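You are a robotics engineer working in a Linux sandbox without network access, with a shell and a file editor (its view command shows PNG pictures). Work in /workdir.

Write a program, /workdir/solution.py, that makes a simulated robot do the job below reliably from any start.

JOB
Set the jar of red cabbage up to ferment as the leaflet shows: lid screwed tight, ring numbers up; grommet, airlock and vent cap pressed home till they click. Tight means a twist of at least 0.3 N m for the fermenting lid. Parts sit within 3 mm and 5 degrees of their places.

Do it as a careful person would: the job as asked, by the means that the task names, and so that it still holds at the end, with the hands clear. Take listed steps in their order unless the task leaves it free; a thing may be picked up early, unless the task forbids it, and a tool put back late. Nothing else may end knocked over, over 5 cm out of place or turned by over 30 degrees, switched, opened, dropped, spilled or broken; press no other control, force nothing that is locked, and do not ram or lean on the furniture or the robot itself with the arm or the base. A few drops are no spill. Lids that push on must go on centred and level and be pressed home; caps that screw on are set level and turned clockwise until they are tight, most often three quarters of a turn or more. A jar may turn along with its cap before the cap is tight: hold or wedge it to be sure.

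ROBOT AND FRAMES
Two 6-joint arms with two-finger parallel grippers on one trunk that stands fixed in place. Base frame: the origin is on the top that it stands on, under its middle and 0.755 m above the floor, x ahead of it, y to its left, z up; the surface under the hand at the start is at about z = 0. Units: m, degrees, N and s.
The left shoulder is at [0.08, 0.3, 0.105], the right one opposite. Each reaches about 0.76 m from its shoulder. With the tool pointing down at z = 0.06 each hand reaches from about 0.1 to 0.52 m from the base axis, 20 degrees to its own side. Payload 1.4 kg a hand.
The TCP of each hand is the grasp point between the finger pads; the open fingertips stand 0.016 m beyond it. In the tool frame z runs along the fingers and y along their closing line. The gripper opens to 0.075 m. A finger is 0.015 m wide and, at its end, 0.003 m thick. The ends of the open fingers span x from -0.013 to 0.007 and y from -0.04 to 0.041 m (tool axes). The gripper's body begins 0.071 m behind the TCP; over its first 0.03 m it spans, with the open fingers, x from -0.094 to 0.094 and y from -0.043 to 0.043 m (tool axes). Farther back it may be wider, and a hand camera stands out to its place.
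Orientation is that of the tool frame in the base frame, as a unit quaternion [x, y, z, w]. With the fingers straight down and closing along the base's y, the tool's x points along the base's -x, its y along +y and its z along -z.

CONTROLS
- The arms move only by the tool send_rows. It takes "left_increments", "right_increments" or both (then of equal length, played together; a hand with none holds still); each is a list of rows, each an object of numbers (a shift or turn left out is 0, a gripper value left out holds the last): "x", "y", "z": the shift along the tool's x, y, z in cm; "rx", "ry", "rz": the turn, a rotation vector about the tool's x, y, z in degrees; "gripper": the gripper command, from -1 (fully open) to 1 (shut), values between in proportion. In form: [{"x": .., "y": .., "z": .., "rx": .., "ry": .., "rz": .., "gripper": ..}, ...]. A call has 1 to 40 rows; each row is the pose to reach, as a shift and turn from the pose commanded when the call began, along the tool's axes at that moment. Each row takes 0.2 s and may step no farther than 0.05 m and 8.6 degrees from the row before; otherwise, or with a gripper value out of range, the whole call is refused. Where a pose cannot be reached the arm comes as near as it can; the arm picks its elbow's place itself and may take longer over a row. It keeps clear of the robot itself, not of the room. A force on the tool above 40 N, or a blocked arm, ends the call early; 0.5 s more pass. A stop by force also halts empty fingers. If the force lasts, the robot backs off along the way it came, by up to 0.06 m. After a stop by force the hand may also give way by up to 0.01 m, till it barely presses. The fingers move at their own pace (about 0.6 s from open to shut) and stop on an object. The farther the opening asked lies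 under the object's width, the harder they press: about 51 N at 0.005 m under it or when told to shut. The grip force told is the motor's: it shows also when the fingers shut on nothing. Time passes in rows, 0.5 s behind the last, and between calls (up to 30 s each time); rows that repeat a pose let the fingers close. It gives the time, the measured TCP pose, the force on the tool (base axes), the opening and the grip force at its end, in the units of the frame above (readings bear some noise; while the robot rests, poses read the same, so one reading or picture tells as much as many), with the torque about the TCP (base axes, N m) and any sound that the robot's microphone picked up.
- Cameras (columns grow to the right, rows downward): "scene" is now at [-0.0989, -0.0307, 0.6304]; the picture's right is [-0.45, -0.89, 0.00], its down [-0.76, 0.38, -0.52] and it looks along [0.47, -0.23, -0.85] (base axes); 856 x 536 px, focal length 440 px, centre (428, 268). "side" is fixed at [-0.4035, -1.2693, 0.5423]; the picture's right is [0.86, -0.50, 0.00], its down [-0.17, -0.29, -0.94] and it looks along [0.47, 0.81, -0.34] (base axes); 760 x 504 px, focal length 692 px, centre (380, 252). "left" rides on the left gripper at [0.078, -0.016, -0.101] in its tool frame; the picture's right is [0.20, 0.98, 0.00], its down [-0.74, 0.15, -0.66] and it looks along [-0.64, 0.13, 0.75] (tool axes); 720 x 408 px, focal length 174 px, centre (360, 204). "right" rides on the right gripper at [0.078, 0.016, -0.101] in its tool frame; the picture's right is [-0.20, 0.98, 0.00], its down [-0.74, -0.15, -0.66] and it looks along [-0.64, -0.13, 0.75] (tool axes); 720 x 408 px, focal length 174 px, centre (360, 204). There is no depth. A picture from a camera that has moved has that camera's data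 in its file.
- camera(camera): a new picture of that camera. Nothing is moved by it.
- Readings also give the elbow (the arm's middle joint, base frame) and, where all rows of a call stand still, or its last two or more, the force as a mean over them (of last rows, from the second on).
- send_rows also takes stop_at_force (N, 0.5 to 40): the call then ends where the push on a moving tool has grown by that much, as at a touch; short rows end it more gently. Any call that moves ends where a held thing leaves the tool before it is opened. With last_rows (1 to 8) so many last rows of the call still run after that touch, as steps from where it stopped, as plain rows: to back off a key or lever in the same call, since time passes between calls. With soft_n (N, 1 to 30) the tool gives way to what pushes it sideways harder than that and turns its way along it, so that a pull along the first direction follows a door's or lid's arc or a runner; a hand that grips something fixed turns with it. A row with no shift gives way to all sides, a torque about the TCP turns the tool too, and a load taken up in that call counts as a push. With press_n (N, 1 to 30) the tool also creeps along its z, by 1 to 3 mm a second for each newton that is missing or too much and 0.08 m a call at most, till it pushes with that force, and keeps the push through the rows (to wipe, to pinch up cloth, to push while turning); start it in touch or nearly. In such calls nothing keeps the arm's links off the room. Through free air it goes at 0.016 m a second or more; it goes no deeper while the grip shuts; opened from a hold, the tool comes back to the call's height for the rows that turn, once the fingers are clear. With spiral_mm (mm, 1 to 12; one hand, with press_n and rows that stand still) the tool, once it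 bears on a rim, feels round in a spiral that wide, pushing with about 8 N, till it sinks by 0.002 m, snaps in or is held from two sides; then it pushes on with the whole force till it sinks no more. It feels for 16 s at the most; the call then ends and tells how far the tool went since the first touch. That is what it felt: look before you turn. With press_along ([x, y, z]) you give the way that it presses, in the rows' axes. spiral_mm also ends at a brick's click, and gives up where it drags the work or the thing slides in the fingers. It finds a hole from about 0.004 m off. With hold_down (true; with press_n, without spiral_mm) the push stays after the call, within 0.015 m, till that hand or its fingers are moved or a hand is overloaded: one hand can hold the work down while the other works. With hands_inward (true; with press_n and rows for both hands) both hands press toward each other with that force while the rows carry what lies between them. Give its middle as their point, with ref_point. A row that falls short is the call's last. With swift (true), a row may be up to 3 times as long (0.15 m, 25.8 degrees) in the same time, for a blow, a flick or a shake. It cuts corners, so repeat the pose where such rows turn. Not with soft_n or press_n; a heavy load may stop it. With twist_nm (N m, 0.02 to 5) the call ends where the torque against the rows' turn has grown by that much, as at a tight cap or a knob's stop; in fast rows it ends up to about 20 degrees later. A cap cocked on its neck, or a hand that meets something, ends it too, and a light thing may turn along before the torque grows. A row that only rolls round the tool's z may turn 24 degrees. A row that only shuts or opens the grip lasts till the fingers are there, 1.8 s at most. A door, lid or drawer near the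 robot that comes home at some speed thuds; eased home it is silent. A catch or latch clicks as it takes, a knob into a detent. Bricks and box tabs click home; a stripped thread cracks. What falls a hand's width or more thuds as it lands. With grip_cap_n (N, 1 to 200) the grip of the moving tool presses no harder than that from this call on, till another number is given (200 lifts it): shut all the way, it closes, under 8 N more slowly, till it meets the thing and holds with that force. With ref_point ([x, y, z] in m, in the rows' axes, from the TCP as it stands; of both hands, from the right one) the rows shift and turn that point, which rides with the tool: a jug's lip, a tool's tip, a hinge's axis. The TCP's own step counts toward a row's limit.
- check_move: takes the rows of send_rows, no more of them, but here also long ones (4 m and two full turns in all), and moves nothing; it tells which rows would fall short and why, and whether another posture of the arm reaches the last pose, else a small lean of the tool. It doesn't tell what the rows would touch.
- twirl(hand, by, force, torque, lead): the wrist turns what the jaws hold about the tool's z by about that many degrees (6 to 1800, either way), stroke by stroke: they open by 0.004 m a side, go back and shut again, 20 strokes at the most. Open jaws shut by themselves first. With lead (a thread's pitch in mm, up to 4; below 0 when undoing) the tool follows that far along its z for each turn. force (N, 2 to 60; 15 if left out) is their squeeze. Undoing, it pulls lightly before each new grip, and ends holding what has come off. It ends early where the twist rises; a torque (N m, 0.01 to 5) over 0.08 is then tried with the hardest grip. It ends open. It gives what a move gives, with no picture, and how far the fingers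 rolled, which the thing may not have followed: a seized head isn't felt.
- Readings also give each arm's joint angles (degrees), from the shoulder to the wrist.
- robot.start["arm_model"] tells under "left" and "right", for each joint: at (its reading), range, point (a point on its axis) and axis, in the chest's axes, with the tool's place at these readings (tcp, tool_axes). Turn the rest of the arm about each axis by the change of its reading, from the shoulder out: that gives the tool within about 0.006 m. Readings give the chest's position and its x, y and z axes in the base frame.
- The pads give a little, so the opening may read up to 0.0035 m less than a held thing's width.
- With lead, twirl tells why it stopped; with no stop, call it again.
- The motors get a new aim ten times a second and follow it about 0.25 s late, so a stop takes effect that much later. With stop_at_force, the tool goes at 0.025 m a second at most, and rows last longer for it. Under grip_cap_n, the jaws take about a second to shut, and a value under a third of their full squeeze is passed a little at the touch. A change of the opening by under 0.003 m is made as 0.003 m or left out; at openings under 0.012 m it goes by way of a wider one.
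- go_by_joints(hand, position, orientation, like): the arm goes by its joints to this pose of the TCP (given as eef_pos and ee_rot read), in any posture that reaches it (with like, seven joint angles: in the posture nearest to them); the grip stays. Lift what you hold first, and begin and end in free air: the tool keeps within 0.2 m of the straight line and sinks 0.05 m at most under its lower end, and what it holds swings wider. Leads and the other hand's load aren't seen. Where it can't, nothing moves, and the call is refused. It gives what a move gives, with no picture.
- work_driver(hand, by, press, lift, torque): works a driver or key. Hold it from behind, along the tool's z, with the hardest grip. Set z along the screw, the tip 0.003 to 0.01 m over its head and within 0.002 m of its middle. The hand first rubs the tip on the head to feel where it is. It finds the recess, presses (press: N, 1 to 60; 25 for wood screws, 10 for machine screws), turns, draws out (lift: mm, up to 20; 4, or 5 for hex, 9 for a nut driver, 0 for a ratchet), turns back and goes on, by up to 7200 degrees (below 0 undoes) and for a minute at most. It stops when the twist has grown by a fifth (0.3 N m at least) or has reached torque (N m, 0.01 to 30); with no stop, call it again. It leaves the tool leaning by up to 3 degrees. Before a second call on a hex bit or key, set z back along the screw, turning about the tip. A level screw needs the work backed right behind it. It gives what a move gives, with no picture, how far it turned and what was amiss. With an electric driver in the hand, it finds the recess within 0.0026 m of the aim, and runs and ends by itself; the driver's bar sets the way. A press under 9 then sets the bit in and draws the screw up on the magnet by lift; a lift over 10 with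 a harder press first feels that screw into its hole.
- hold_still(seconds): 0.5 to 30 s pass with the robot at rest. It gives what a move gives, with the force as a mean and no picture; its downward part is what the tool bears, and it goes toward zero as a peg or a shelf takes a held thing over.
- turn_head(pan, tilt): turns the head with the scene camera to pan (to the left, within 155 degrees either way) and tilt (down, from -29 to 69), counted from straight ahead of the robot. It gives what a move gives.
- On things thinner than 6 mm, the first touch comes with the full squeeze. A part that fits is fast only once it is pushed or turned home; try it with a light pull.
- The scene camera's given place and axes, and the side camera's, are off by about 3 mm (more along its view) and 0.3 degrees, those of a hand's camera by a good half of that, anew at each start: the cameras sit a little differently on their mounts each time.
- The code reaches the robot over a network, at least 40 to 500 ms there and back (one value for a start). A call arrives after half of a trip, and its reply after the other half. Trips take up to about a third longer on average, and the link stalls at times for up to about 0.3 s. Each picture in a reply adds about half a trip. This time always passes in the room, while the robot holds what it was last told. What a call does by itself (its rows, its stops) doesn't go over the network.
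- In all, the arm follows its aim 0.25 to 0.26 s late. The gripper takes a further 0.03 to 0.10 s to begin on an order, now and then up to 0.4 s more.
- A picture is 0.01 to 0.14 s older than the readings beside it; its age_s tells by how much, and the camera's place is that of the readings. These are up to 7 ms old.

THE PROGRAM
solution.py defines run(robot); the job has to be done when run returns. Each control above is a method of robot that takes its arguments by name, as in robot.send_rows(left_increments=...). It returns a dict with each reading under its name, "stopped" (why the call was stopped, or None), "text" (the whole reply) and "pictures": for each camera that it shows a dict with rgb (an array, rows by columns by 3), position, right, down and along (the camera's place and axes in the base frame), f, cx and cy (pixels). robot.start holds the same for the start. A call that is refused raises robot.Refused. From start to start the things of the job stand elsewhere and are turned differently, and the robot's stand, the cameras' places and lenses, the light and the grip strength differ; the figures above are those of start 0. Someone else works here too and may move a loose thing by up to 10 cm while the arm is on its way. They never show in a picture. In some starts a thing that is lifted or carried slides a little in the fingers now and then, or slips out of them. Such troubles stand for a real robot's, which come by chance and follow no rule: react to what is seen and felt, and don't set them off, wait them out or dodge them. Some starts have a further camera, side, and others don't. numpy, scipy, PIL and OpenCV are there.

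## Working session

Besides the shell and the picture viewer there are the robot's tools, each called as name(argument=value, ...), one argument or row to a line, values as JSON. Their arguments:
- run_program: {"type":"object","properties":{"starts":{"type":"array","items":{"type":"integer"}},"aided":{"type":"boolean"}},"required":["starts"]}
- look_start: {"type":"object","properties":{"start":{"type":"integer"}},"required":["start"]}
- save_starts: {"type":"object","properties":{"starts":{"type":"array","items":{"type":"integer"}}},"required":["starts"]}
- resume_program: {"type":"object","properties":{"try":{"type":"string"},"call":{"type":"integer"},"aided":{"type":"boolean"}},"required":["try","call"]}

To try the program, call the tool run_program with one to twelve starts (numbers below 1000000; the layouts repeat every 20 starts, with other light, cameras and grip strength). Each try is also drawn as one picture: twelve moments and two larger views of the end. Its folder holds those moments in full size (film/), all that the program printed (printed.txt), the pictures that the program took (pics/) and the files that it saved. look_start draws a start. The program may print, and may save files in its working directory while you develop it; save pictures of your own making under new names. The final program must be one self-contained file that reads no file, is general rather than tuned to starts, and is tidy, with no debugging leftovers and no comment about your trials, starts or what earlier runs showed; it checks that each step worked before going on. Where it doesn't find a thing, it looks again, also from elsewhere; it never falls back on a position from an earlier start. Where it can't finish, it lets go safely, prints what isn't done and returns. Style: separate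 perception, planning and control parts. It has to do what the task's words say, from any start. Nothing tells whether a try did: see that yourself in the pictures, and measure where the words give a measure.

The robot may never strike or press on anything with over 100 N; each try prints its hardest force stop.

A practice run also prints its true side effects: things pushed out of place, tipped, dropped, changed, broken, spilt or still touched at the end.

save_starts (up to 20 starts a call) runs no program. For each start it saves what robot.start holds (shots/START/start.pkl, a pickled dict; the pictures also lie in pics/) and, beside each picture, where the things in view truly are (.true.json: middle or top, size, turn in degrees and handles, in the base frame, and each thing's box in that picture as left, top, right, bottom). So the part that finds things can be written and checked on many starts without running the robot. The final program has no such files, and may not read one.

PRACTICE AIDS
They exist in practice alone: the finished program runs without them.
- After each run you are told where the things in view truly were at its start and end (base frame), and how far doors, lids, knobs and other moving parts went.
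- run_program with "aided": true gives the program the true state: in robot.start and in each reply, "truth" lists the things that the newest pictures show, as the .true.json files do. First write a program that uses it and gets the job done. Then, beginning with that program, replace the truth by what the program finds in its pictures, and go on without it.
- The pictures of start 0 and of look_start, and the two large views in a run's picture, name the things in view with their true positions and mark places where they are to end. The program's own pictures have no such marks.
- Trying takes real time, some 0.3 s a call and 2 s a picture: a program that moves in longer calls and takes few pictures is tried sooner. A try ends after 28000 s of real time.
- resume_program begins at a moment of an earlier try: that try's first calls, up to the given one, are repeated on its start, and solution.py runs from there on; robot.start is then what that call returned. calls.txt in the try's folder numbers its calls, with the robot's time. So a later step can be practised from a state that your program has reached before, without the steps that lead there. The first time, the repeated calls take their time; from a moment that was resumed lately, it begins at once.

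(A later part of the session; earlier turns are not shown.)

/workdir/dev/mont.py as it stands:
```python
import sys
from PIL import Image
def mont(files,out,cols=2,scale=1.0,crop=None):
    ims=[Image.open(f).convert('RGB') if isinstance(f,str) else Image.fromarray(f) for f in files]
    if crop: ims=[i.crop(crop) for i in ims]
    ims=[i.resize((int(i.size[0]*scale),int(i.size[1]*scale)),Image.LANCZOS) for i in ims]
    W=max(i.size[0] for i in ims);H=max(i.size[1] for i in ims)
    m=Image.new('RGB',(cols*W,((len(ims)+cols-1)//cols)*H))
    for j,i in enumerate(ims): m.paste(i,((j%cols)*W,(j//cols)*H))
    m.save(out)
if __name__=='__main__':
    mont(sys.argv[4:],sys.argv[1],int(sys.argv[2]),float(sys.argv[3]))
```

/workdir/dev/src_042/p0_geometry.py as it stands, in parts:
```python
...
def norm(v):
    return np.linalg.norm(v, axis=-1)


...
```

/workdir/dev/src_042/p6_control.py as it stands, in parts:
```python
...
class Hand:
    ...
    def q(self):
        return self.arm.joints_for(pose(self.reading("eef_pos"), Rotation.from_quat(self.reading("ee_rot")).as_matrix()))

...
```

View /workdir/runs/046_start424/ov3.jpg

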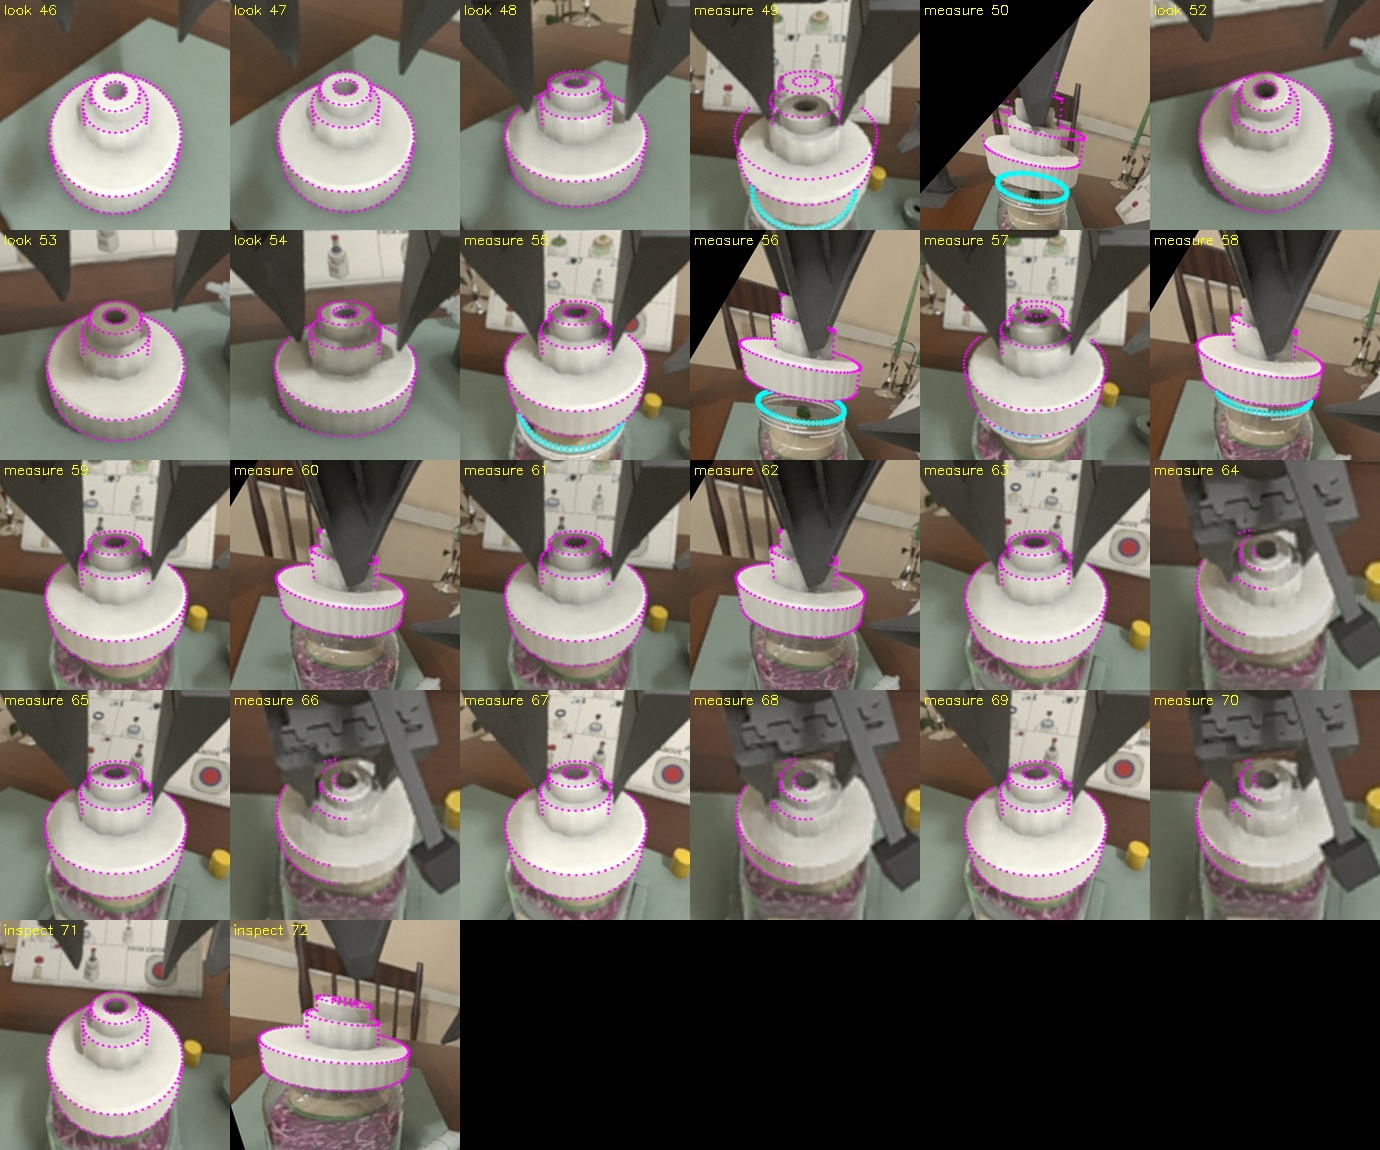

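```bash
cd /workdir && cat dev/t96.py; cat dev/lib.py; grep -l "gauge(" dev/t*.py; awk '/== fermenting lid/{p=1} p' runs/046_start404/log.txt | cut -c1-220 | head -32
```

```text
"""error of the lid's measurement by height"""
import sys,glob,re,numpy as np,collections
np.set_printoptions(suppress=True,precision=2,linewidth=200)
E=collections.defaultdict(list)
for f in sorted(sum((glob.glob('/workdir/runs/%s_*/log.txt'%p) for p in sys.argv[1:]),[])):
    txt=open(f).read()
    if '== fermenting lid' not in txt: continue
    sec=txt.split('== fermenting lid')[1].split('\n== ')[0].split('turned')[0]; side=re.search(r'grasp \w+ (\w+)',sec).group(1)
    for m in re.finditer(r'measure c\d+ .*? lid q([\d.]+) .*? at \[(.*?)\] .*?true \[(.*?)\].*\n +jar s([\d.]+) sh([\d.]+) cam \[(.*?)\]',sec):
        a,t=np.array(m[2].split(),float),np.array(m[3].split(),float); k='high' if t[2]>172 else 'hover' if t[2]>160 else 'in'
        E[k,side].append(np.r_[a-t,float(m[1]),float(m[5])])
for k,e in sorted(E.items()):
    e=np.array(e); ok=np.abs(e[:,2])<5; print(k,len(e),'mean',e[ok].mean(0),'sd',e[ok].std(0),'outliers',e[~ok].round(2).tolist())
import glob,pickle,json,sys,time,os
exec(''.join(open(f).read() for f in sorted(glob.glob('/workdir/src/p*.py'))))
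sys.path.insert(0,'/workdir/dev')
from mont import mont
np.set_printoptions(linewidth=200,precision=3,suppress=True)
def rd(l,h): return pose(l[h+'_eef_pos'],Rotation.from_quat(l[h+'_ee_rot']).as_matrix())
def start(s): return pickle.load(open(f'/workdir/shots/{s%20}/start.pkl','rb'))
def truth0(s): return {t['name']:t for c in('side','left','right','scene') for t in json.load(open(f'/workdir/shots/{s%20}/pics/000_{c}.true.json'))['things']}
def draw(v,curves=(),scale=1,crop=None,blocks=False,gamma=1):
    im=cv2.resize((np.clip(v.image/255,0,1)**gamma*255).astype(np.uint8),None,fx=scale,fy=scale,interpolation=cv2.INTER_CUBIC)
    if blocks:
        for b in v.blocks:
            if v.depth(b.corners).min()>0.005:
                cv2.polylines(im,[cv2.convexHull(np.clip((v.project(b.corners)+.5)*scale,-1e4,1e4).astype(np.int32))],True,(0,255,255),1)
    for P,col in curves:
        P=np.asarray(P)
        if len(P)==0: continue
        uv=v.project(P[v.depth(P)>0.01]) if P.shape[1]==3 else P
        for p in (uv+0.5)*scale-0.5:
            if np.abs(p).max()<1e4: cv2.circle(im,(int(round(p[0]*16)),int(round(p[1]*16))),10,col,-1,cv2.LINE_AA,4)
    if crop is not None:
        c=(np.array(crop)*scale).astype(int); im=cv2.copyMakeBorder(im,600,600,600,600,cv2.BORDER_CONSTANT)[c[1]+600:c[3]+600,c[0]+600:c[2]+600]
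    return im
def filepic(path):
    from PIL import Image
    d=json.load(open(path[:-4]+'.json')); d['rgb']=np.array(Image.open(path).convert('RGB')); return d
def load(run):
    f=open(f'/workdir/runs/{run}/log.pkl','rb'); L=[]
    while True:
        try: e=pickle.load(f)
        except Exception: break
        e['pic']['rgb']=cv2.imdecode(e['pic']['rgb'],1); L.append(e)
    return L
def replay(run,upto=None):
    """views of a logged run, localised anew"""
    st=pickle.load(open(f'/workdir/runs/{run}/start.pkl','rb')); L=load(run)[:upto]
    arms={h:Arm(st['arm_model'][h],np.array([0,0,.105])) for h in SIDES}
    S=Sight(arms,{c:filepic(f'/workdir/runs/{run}/pics/000_{c}.png') for c in SIDES}); S.anchor(filepic(f'/workdir/runs/{run}/pics/000_scene.png')); V=[]
    for e in L:
        J={h:arms[h].joints_for(rd(e['last'],h)) for h in SIDES}
        v=S.view(e['cam'],e['pic'],J,{h:e['last'][h+'_grip_width'] for h in SIDES}); v.e=e; v.tag=e['tag']; v.run=run; V.append(v)
        v.tools={h:S.models[h].tool(J[h]) for h in SIDES}; del e['pic']
    return S,V
def tw(v,name):
    t=v.e['truth']; return np.array(t[name]['centre'])-np.r_[t['fermenting board']['centre'][:2],0]
RUNS=['014_start25','014_start32','014_start36','014_start29','014_start31','014_start22','009_start0']
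dev/t73.py
== fermenting lid t=147 resume at 90 cpu 32
grasp direct left lean 22 width 45 cost 3.9
  look c96 pics [42, 11, 5] lid q0.92 (m0.94 s0.91 sh2.5) at [-43.9 231.2  36.2] tilt 0.6 | true [-44. 231.  37.] tilt 0
  look c98 pics [43, 42] lid q0.90 (m0.95 s0.87 sh2.0) at [-43.6 230.8  36.2] tilt 0.6 | true [-44. 231.  37.] tilt 0
  at grasp [ 0.31  1.17  0.37 -0.08  0.2  -0.23]
  look c100 pics [44, 43, 42] lid q0.85 (m0.91 s0.81 sh2.9) at [-43.6 230.8  36.2] tilt 0.6 | true [-44. 231.  37.] tilt 0
  at grasp [ 0.46 -0.13 -0.37  0.47  0.38 -0.71]
  closed 44.7 force 46.4
  watcher right
    merits [1.45 1.47 1.47]
  measure c107 pics [45, 46] lid q0.68 (m0.58 s0.74 sh1.7) at [  1.4  -1.6 179.9] tilt 1.4 | true [  2.  -2. 180.] tilt 1 moved [-1.15 -0.39  0.11  0.93  0.79]
       jar s0.80 sh1.0 cam [-1.1 -0.6  0.9]
  offset [ 0.98 -1.16 20.55] entry 2.2 tilt 1.4
  poised [ 0.36 -0.13  0.68 -0.09 -0.04]
    merits [0.64 1.22 0.49]
  measure c110 pics [47, 48] lid q0.51 (m0.34 s0.62 sh1.7) at [ -1.4  -0.5 162.6] tilt 0.3 | true [  0.   0. 163.] tilt 0 moved [-0.4   0.58  0.01  0.79  0.13]
       jar s0.73 sh0.1 cam [-0.4  0.1  1.2]
  offset [-1.46 -0.55  3.2 ] entry 2.2 tilt 0.3
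  poised [0.18 0.15 0.34 0.09 0.06]
  lowered None [-1.73  1.63 -8.39] [-0.5, -0.7, -0.3]
    merits [0.68 0.67 0.68]
  measure c117 pics [49, 50] lid q0.69 (m0.59 s0.75 sh1.7) at [ -1.3  -0.2 152.5] tilt 0.8 | true [ -1.   1. 152.] tilt 0 moved [-0.22 -0.43  0.45  0.93 -0.9 ]
       jar s0.00 sh0.0 cam [-0.7  1.1  0.2]
  offset [-1.3   0.15 -6.92] entry 2.2 tilt 0.8
  pushed 3 [-1.06  0.45 -7.25] [-1.3, -0.1, 1.9] open 44.7 true [ -1.   1. 152.] tilt 0
  pushed 5 [-1.54  0.52 -7.68] [-1.9, 0.3, 6.5] open 44.7 true [ -1.   1. 152.] tilt 0
    merits [0.66 0.66 0.66]
  measure c122 pics [51, 52] lid q0.67 (m0.59 s0.72 sh1.7) at [ -1.4   0.1 152.3] tilt 0.5 | true [ -1.   1. 152.] tilt 0 moved [ 0.19 -0.15  0.59  0.94 -0.07]
       jar s0.00 sh0.0 cam [-0.6  1.   0.2]
  offset [-1.39  0.25 -7.07] entry 2.2 tilt 0.5
  turned 20 lag 0.6 twist 0.13 net -0.01 [-0.68  0.3  -6.94] [2.2, -4.4, 6.3]
  turned 39 lag 0.6 twist 0.11 net -0.02 [-0.13  0.39 -7.12] [2.9, -4.6, 7.3]
```

```bash
cd /workdir && cat src/p3_views.py
```

```text
# ======================================================================================
# Perception: pictures and where they were taken from
# ======================================================================================

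class View:
    """A picture, the world pose of its camera, and the bodies that hide things from it."""

    def __init__(self, name, picture):
        self.name = name
        self.image = picture["rgb"].astype(np.float32)
        self.size = np.array(self.image.shape[1::-1])
        self.focal = picture["f"]
        self.centre = np.array([picture["cx"], picture["cy"]]) - 0.5
        axes = np.c_[picture["right"], picture["down"], picture["along"]]
        self.told = pose(picture["position"], Rotation.from_matrix(axes).as_matrix())
        self.T = self.told
        self.blocks = []
        self.maps = {}

    @property
    def eye(self):
        return self.T[:3, 3]

    def project(self, points, T=None):
        local = apply(inverse(self.T if T is None else T), points)
        return local[..., :2] / np.maximum(local[..., 2:], 1e-3) * self.focal + self.centre

    def depth(self, points):
        return (points - self.eye) @ self.T[:3, 2]

    def frames(self, points, border=4):
        """Which points lie in the picture."""
        at = self.project(points)
        return (self.depth(points) > 0.02) & ((at > border) & (at < self.size - 1 - border)).all(-1)

    def sees(self, points, more=()):
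        """Which points lie in the picture with nothing known in front of them."""
        seen = self.frames(points)
        for block in (*self.blocks, *more):
            seen &= ~block.hides(self.eye, points)
        return seen

    @staticmethod
    def sample(image, at):
        flat = at.reshape(-1, at.shape[-2], 2).astype(np.float32)
        values = cv2.remap(image, flat, None, cv2.INTER_LINEAR, borderMode=cv2.BORDER_REPLICATE)
        return values.reshape(at.shape[:-1] + image.shape[2:])

    def greenness(self):
        """Tells board and leaflet from the wooden table, whatever the light."""
        smooth = cv2.GaussianBlur(self.image, (0, 0), 1.0) + 4
        return np.log(smooth[..., 1] / smooth[..., 0])

    def across(self, points, runs, outs):
        """Where edges appear, and the direction in the picture that leads out across them."""
        at = self.project(points)
        normal = unit(self.project(points + 1e-4 * runs) - at)[:, ::-1] * (1, -1)
        return at, normal * np.sign(dot(self.project(points + 1e-4 * outs) - at, normal))[:, None]

    def profiles(self, image, at, normal, offsets):
        """The image along short lines across edges, each a mean of three side by side."""
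        line = at[:, None] + offsets[:, None] * normal[:, None]
        run = (normal[:, ::-1] * (1, -1))[:, None]
        return sum(self.sample(image, line + k * run) for k in (-1, 0, 1)) / 3

    def slope(self, points, normal):
        """Pixels that a point moves along the normal for each metre that it moves in the world."""
        local = apply(inverse(self.T), points)
        rate = np.c_[normal, -dot(normal, local[:, :2]) / local[:, 2]] * (self.focal / local[:, 2:])
        return rate @ self.T[:3, :3].T


def peak(score, offsets, reach):
    """The best offset of each row, between samples, favouring those near zero; and its score."""
    best = (score * np.exp(-0.5 * (offsets / reach) ** 2))[:, 1:-1].argmax(1) + 1
    before, at, after = (score[np.arange(len(score)), best + k] for k in (-1, 0, 1))
    shift = np.clip((before - after) / np.minimum(before - 2 * at + after, -1e-9) / 2, -1, 1)
    return offsets[best] + shift * (offsets[1] - offsets[0]), np.where(at >= np.maximum(before, after) * 0.9, at, 0)


def spread_along(lines, spacing):
    """Points along lines, with each one's run, outward direction and the number of its line."""
    parts = []
    for number, (a, b, out) in enumerate(lines):
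        count = max(2, int(norm(b - a) / spacing))
        parts.append((a + (b - a) * np.linspace(0.04, 0.96, count)[:, None], np.tile(unit(b - a), (count, 1)),
                      np.tile(out, (count, 1)), np.full(count, number)))
    return [np.concatenate(column) for column in zip(*parts)]


def brightness_edges(view, points, runs, outs, reach):
    """Finds where it gets darker across the given edges. Gives which were found, where, and their normals."""
    if "brightness" not in view.maps:
        view.maps["brightness"] = view.image @ np.array([0, 0.6, 0.4], np.float32)
    at, normal = view.across(points, runs, outs)
    offsets = np.arange(-reach - 1, reach + 1.1, 0.5)
    level = view.profiles(view.maps["brightness"], at, normal, offsets)
    offset, fall = peak(level[:, :-2] - level[:, 2:], offsets[1:-1], reach)
    return fall > np.maximum(3, 0.05 * level.mean(1)), at + offset[:, None] * normal, normal


def colour_edges(view, points, runs, outs, reach):
    """The same for the edges of something dull grey against any other colour."""
    at, normal = view.across(points, runs, outs)
    offsets = np.arange(-reach - 2, reach + 2.1, 0.5)
    rgb = view.profiles(view.image, at, normal, offsets)
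    grey = np.exp(-np.square(np.ptp(rgb, axis=-1) / 25) - np.square(rgb.mean(-1) / 110))
    offset, change = peak(norm(rgb[:, 5:-3] - rgb[:, 3:-5]) * grey[:, :-8], offsets[4:-4], reach)
    return change > 2.5, at + offset[:, None] * normal, normal


def find_board(view):
    """The board's rough pose in the base frame, from a picture whose pose is taken as told."""
    cell, count = 5 * MM, 300
    middle = np.array([0.3, 0.0, BOARD_TOP])
    x, y = grid(*[(np.arange(count) - count / 2) * cell] * 2)
    size = np.round(2 * BOARD_HALF[::-1] / cell).astype(int)
    green, best = view.greenness(), (0.0, None)
    green = np.clip(green - np.percentile(green, 96), -0.5, 0) + 0.25

    def summed(image, grow):
        return cv2.boxFilter(image, -1, tuple(int(s) for s in size + grow), normalize=False,
                             borderType=cv2.BORDER_CONSTANT)

    for yaw in np.arange(-90, 90, 3) * DEG:
        frame = pose(middle) @ turn(Z, yaw)
        points = apply(frame, np.c_[x, y, 0 * x]).reshape(count, count, 3)
        level = view.sample(green, view.project(points)) * view.frames(points)
        score = (summed(level, 0) - 0.8 * (summed(level, 12) - summed(level, 0))) / size.prod()
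        index = np.unravel_index(score.argmax(), score.shape)
        if score[index] > best[0]:
            best = score[index], pose(points[index] * (1, 1, 0), frame[:3, :3])
    return best[1] if best[0] > 0.08 else None


def lock_on(view, cov, rng):
    """A pose near the view's own under which the board's outline roughly fits the picture."""
    points, runs, outs, _ = spread_along(board_edges(view.eye), 15 * MM)
    seen = view.sees(points)
    if seen.sum() < 10:
        return view.T
    normal = view.across(points[seen], runs[seen], outs[seen])[1]
    green, mean, spread = view.greenness(), np.zeros(6), cov * 1.5
    for width in (16, 10, 6, 4, 3):
        steps = rng.multivariate_normal(mean, spread, 400)
        tried = pose(view.eye + steps[:, :3], Rotation.from_rotvec(steps[:, 3:]).as_matrix() @ view.T[:3, :3])
        at = view.project(points[seen], tried)
        framed = ((at > 0) & (at < view.size)).all(-1)
        smooth = cv2.GaussianBlur(green, (0, 0), width / 3)
        step = view.sample(smooth, at - width / 2 * normal) - view.sample(smooth, at + width / 2 * normal)
        score = np.where(framed, np.clip(step, -0.2, 0.5), 0.15).mean(1) - 0.002 * dot(steps, steps @ np.linalg.inv(cov))
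        elite = steps[np.argsort(-score)[:30]]
        mean, spread = elite.mean(0), np.cov(elite.T) + 0.1 * spread
    return nudged(view.T, mean)


def fit_lines(view, lines_from, find_edges, spacing, guess, cov, reaches):
    """Moves the view to where known lines fall on edges of its picture. Gives the share of them
    that fit and the normal equations for a further step."""
    prior = np.linalg.inv(cov)
    for reach in reaches:
        edges = spread_along(lines_from(view.eye), spacing)
        seen = view.sees(edges[0])
        if seen.sum() < 15:
            return 0.0, None, None
        points, runs, outs, line = (column[seen] for column in edges)
        found, target, normal = find_edges(view, points, runs, outs, reach)
        variance = 0.6 ** 2 + 0.25 ** 2 * np.bincount(line)[line]
        for again in (True, True, True, False):
            misses = dot(target - view.project(points), normal)
            slope = view.slope(points, normal)
            rows = -np.c_[slope, np.cross(points - view.eye, slope)]
            weight = found * robust_weight(misses, 0.45 * reach) / variance
            information, pull = rows.T @ (rows * weight[:, None]), rows.T @ (weight * misses)
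            if again:
                view.T = nudged(view.T, np.linalg.solve(information + prior, pull + prior @ difference(guess, view.T)))
    return np.mean(found & (np.abs(misses) < 0.7)), information, pull


def localise(view, model, reading, rng):
    """Sets the view's pose from the fixed edges in it and teaches the camera's model what they show."""
    guess, cov = model.predict(reading)
    doubt = np.sqrt(np.diag(cov))
    view.T, cov = guess, cov + spread_of(2 * MM, 0.3 * DEG)
    if (doubt[3:].max() + doubt[:3].max() / 0.3) * view.focal > 4:
        view.T = lock_on(view, cov, rng)
    view.fit, information, pull = fit_lines(view, board_edges, brightness_edges, 8 * MM, guess, cov, (6, 4, 3, 2))
    if view.fit > 0.5:
        model.learn(lambda state: model.camera(reading, state), view.T, information, pull)
    view.T, view.cov = model.predict(reading)
    view.cov = 2 * view.cov + spread_of(0.4 * MM, 0.08 * DEG)


def check_mount(view, model):
    """Teaches an arm's model how its camera is mounted, from the open fingers in the picture."""
    view, guess = copy.copy(view), model.lens()
    view.T, view.blocks = guess, []
    cov = model.first_cov[model.MOUNT, model.MOUNT] * 1.5
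    share, information, pull = fit_lines(view, finger_edges, colour_edges, 1.5 * MM, guess, cov, (10, 7, 5, 3, 2))
    if share > 0.7:
        model.learn(model.mounting, view.T, information / 3, pull / 3)


def board_gain(view):
    """Gains for red, green and blue that give the board its own colour, if enough of it is seen."""
    x, y = grid(np.linspace(-1, 1, 12) * (BOARD_HALF[X] - 0.01), np.linspace(-1, 1, 30) * (BOARD_HALF[Y] - 0.01))
    points = np.c_[x, y, np.full(len(x), BOARD_TOP)]
    points = points[view.sees(points)]
    if len(points) < 30:
        return None
    colours = view.sample(view.image, view.project(points)) + 1
    level = colours.mean(1, keepdims=True)
    colour = np.median(colours / level, 0) * np.percentile(level, 65)
    return (BOARD_COLOUR / colour).astype(np.float32)


class Sight:
    """Turns pictures into views with known poses and even colours."""

    def __init__(self, arms, start_pictures):
        self.arms = arms
        self.lenses = {side: View(side, start_pictures[side]) for side in SIDES}
        self.base, self.models = None, {}
        self.gains = {name: [] for name in (*SIDES, "scene")}
        self.rng = np.random.default_rng(0)

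    def anchor(self, picture):
        """Fixes the world frame to the board in a scene picture. Tells whether that worked."""
        view = View("scene", picture)
        board = find_board(view)
        if board is None:
            return False
        model = HeadModel(inverse(board))
        model.cov *= 9
        view.T, view.blocks = model.predict(view.told)[0], [HOLDER, CABBAGE, GLASS]
        localise(view, model, view.told, self.rng)
        if view.fit < 0.5:
            return False
        board = view.told @ inverse(view.T)
        base = inverse(pose(board[:3, 3] * (1, 1, 0)) @ turn(Z, np.arctan2(board[1, 0], board[0, 0])))
        self.base = base
        self.models = {side: ArmModel(self.arms[side], base, self.lenses[side].told) for side in SIDES}
        self.models["scene"] = HeadModel(base)
        return True

    def view(self, name, picture, joints, openings, things=()):
        view, model = View(name, picture), self.models[name]
        reading = model.expect(view.told if name == "scene" else joints[name])

        def opaque():
            arms = [self.models[side].blocks(joints[side], openings[side], side != name) for side in SIDES]
            return [HOLDER, CABBAGE, *arms[0], *arms[1]]

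        if name != "scene" and openings[name] > FULL_OPENING - 1 * MM:
            check_mount(view, model)
        view.blocks = [*opaque(), GLASS, *things]
        localise(view, model, reading, self.rng)
        gain = board_gain(view) if view.fit > 0.5 else None
        if gain is not None:
            self.gains[name].append(gain)
        if self.gains[name]:
            view.image = view.image * np.median(self.gains[name], 0)
        view.blocks = opaque()
        return view
```

```bash
cd /workdir && cat > dev/t97.py <<'EOF'
"""scatter of force-free strokes; quality of held measures by part"""
import sys,glob,re,numpy as np,collections
np.set_printoptions(suppress=True,precision=2,linewidth=200)
Z=[];Q=collections.defaultdict(list);LZ=[]
for f in sorted(glob.glob('/workdir/runs/0[34]*/log.txt')):
    txt=open(f).read()
    for sec in txt.split('\n== ')[1:]:
        name=sec.split(' t=')[0]
        for m in re.finditer(r'lowered None \[(.*?)\]',sec):
            if name=='airlock float': Z.append(np.array(m[1].split(),float))
            if name=='fermenting lid': LZ.append(np.array(m[1].split(),float))
        for m in re.finditer(r'measure c\d+ .*? q([\d.]+) .*? at \[(.*?)\] .*?true \[(.*?)\] tilt \d+ moved \[(.*?)\]',sec):
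            Q[name].append((float(m[1]),np.linalg.norm(np.array(m[2].split(),float)-np.array(m[3].split(),float)),np.linalg.norm(np.array(m[4].split(),float)[:3]),f.split('/')[-2]))
Z=np.array(Z); print('float',len(Z),Z.mean(0),Z.std(0),np.percentile(Z[:,2],[0,5,25,50,75,95,100]))
LZ=np.array(LZ); print('lid',len(LZ),LZ.mean(0),LZ.std(0),np.percentile(LZ[:,2],[0,5,25,50,75,85,95,100]))
for k,v in Q.items():
    a=np.array([x[:3] for x in v]); print(k,len(a),'q',np.percentile(a[:,0],[0,2,10,50]),'err',np.percentile(a[:,1],[50,90,99,100]))
    print('   wrong',[(round(x[0],2),round(x[1],1),round(x[2],1),x[3]) for x in v if x[1]>4.5][:12]); print('   slid',[(round(x[0],2),round(x[1],1),round(x[2],1),x[3]) for x in v if x[2]>5 and x[1]<=4.5][:12])
EOF
python3 dev/t97.py; cat dev/t73.py
```

```text
float 38 [-0.43 -0.05 68.42] [0.72 0.9  1.81] [65.06 65.89 67.5  68.27 69.06 70.3  76.68]
lid 55 [-0.64 -0.03 -5.84] [0.91 0.86 2.74] [-8.86 -8.33 -7.37 -6.68 -5.61 -4.23  1.48  3.02]
press plate 255 q [0.29 0.32 0.39 0.62] err [1.51 1.96 2.68 3.34]
   wrong []
   slid []
stoneware weight 336 q [0.42 0.49 0.54 0.64] err [0.58 0.94 1.28 1.45]
   wrong []
   slid []
fermenting lid 423 q [0.26 0.45 0.56 0.66] err [ 1.34  2.22  3.63 17.71]
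   wrong [(0.44, np.float64(6.0), np.float64(3.7), '032_start107'), (0.26, np.float64(17.7), np.float64(1.7), '046_start424'), (0.46, np.float64(7.7), np.float64(6.8), '046_start424')]
   slid [(0.67, np.float64(2.1), np.float64(6.2), '046_start424'), (0.55, np.float64(2.3), np.float64(6.3), '048_start404')]
day counter ring 160 q [0.51 0.56 0.59 0.68] err [0.81 1.4  1.79 2.21]
   wrong []
   slid []
grommet 155 q [0.3  0.34 0.42 0.59] err [1.22 1.66 3.13 3.75]
   wrong []
   slid [(0.55, np.float64(1.2), np.float64(5.4), '031_start114'), (0.43, np.float64(0.9), np.float64(7.3), '039_start148'), (0.49, np.float64(1.8), np.float64(5.2), '040_start155')]
airlock 151 q [0.43 0.51 0.57 0.7 ] err [0.95 1.58 3.41 7.  ]
   wrong [(0.43, np.float64(7.0), np.float64(1.6), '040_start156')]
   slid [(0.51, np.float64(0.8), np.float64(7.0), '040_start156'), (0.56, np.float64(0.6), np.float64(6.5), '040_start157'), (0.5, np.float64(0.9), np.float64(5.5), '040_start176'), (0.55, np.float64(2.0), np.float64(9.6), '042_start164')]
airlock float 180 q [0.42 0.51 0.58 0.71] err [0.88 1.39 2.13 3.55]
   wrong []
   slid []
vent cap 244 q [0.62 0.69 0.73 0.79] err [1.03 1.67 2.12 2.29]
   wrong []
   slid []
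"""plate / weight inspect and aiming with bedded prior"""
from t24 import fits,mk
from lib import *
import t24
def say(*a): pass
import lib; lib.say=say
from multiprocessing import Pool
def job(run):
    L=load(run); out=[]; plate=None
    for f in fits(run):
        if f['tag'] not in('press plate','stoneware weight') or len(f['views'])<2: continue
        V=[mk(L[n],L[n]['T']) for n in f['views']]; P={p.name:p for p in(*PARTS,JAR)}; name,T,q=f['parts'][0]; p=P[name]; jar=Sighting(JAR,home(JAR),FIRM)
        if f['label']=='inspect':
            others=[Solid(PLATE.shape,home(PLATE))] if p is WEIGHT else []
            s=gauge(bedded(p,T),[jar],V,others)[0]; true=tw(V[0],name)/MM
            out.append(('I',run,name[-5:],q,s.quality,T[:3,3]/MM-true,s.place/MM-true))
            if p is PLATE: plate=s.T
        elif f['label']=='measure' and len(f['parts'])==3 and plate is not None:
            ss=gauge(Sighting(p,T,IN_HAND),[jar,bedded(PLATE,plate)],V,[]); plate=ss[-1].T; true=tw(V[0],'press plate')/MM; tip=[(0,0,.021)]; ws=T[:3,3]/MM-tw(V[0],name)/MM
            out.append(('A',run,'',f['parts'][2][2],ss[-1].quality,apply(f['parts'][2][1],tip)[0]/MM-true-(0,0,21),apply(plate,tip)[0]/MM-true-(0,0,21)))
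    return out
if __name__=='__main__':
    runs=sorted(os.path.basename(d) for d in glob.glob('/workdir/runs/02[79]_*'))
    R=sum(Pool(2).map(job,runs),[])
    for r in R:
        if r[0]=='I' and (r[3]>r[4]+.02 or r[3]<.45): print(*r[:3],'%.2f %.2f'%r[3:5],np.round(r[5],1),np.round(r[6],1))
    for kind,nm in(('I','plate'),('I','eight'),('A','')):
        a=np.array([np.r_[r[5],r[6],r[3],r[4]] for r in R if r[0]==kind and r[2]==nm]); print(kind,nm,len(a),'mean',a.mean(0),'rms',np.sqrt((a**2).mean(0))[:6],'max',np.abs(a).max(0)[:6],'minq',a[:,6:].min(0))
```

```bash
cd /workdir && cat dev/t24.py | head -40; cat dev/ed.py; grep -n "def difference" -A8 src/p0_geometry.py; grep -n "def nudged" -A6 src/p0_geometry.py; ls runs | sed 's/_.*//' | uniq -c | tail -15; df -h . | tail -1
```

```text
from lib import *
def fits(run):
    f=open(f'/workdir/runs/{run}/fits.pkl','rb'); F=[]
    while True:
        try: F.append(pickle.load(f))
        except Exception: return F
def mk(e,T):
    v=View(e['cam'],e['pic']); v.T=T; v.image=v.image*e['gain']; v.blocks=[Block(*b) for b in e['blocks']]; v.e=e; v.cov=e['cov']; v.fit=e['fit']; return v
def sunk_float(views,T):
    steps=np.transpose(grid(*[np.arange(-4,4.1,0.4)*MM]*2,np.arange(-3,3.1,0.75)*MM))
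    score,count=0,1e-9
    for view in views:
        points,runs,outs,outer=FLOAT.shape.outline(T,view.eye)
        used=outer&view.sees(points)&(points[:,Z]>T[2,3]-6*MM)
        at,normal=view.across(points[used],runs[used],outs[used])
        smooth=cv2.GaussianBlur(view.image,(0,0),0.7)+6
        yellow=np.log(smooth[...,:2].mean(-1)/smooth[...,2])
        band=1.0*MM*view.focal/view.depth(T[:3,3])
        moved=view.project(points[used]+steps[:,None])
        fall=view.sample(yellow,moved-band*normal)-view.sample(yellow,moved+band*normal)
        score,count=score+np.clip(fall,-0.1,0.15).sum(1),count+used.sum()
    return steps[score.argmax()],score.max()/count
if __name__=='__main__':
  ims=[]
  for run in sys.argv[1:]:
    L=load(run); F=[f for f in fits(run) if f['tag']=='airlock float' and f['label']=='inspect']
    for f in F:
        V=[mk(L[n],T) for n,T in f['views'].items()]
        s,q=sunk_float(V,home(FLOAT)); print(run,s/MM,'%.3f'%q,tw(V[0],'airlock float')/MM,V[0].e['truth']['airlock float']['tilt'])
        for v in V:
            c=v.project(home(FLOAT)[None,:3,3])[0]; r=.028*v.focal/v.depth(home(FLOAT)[:3,3]); P=FLOAT.shape.outline(pose(s)@home(FLOAT),v.eye)
            ims.append(cv2.resize(draw(v,[(P[0][P[3]],(255,0,255))],scale=4,crop=(c[0]-r,c[1]-r,c[0]+r,c[1]+r)),(260,260)))
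    f=[f for f in fits(run) if f['tag']=='airlock float' and f['label']=='measure'][0]
    V=[mk(L[n],T) for n,T in f['views'].items()]; s,q=sunk_float(V,home(FLOAT)); print('   empty',s/MM,'%.3f'%q)
  ims+=[np.zeros_like(ims[0])]*(-len(ims)%6)
  cv2.imwrite('/workdir/v/a.png',np.vstack([np.hstack(ims[i:i+6]) for i in range(0,len(ims),6)])[...,::-1])
P0,P1,P1Z,P2,P3,P4,P5,P6,P7=['/workdir/src/'+n+'.py' for n in 'p0_geometry p1_things p1_z_parts p2_robot p3_views p4_parts p5_plan p6_control p7_job'.split()]
def sub(path, old, new):
    s=open(path).read(); assert s.count(old)==1,(path,old,s.count(old))
    open(path,'w').write(s.replace(old,new))
90:def difference(A, B):
91-    """The step that nudges pose B to pose A."""
92-    return np.r_[A[:3, 3] - B[:3, 3], spin_vector(A[:3, :3] @ B[:3, :3].T)]
93-
94-
95-def carried(lever):
96-    """The matrix that turns a step of a body into the step of a frame that rides on it, a lever away."""
97-    rates = np.eye(6)
98-    rates[:3, 3:] = np.cross(lever, np.eye(3))
85:def nudged(T, step):
86-    """A pose shifted by step[:3] and turned about its own origin by step[3:], in world axes."""
87-    return pose(T[:3, 3] + step[:3], spin(step[3:]) @ T[:3, :3])
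88-
89-
90-def difference(A, B):
91-    """The step that nudges pose B to pose A."""
      1 033
      1 034
      1 035
      1 036
      1 037
      1 038
     12 039
     12 040
      1 041
      8 042
     12 043
     10 044
      8 046
      1 047
      1 048
/dev/vda        252G   20G   62G  24% /
```

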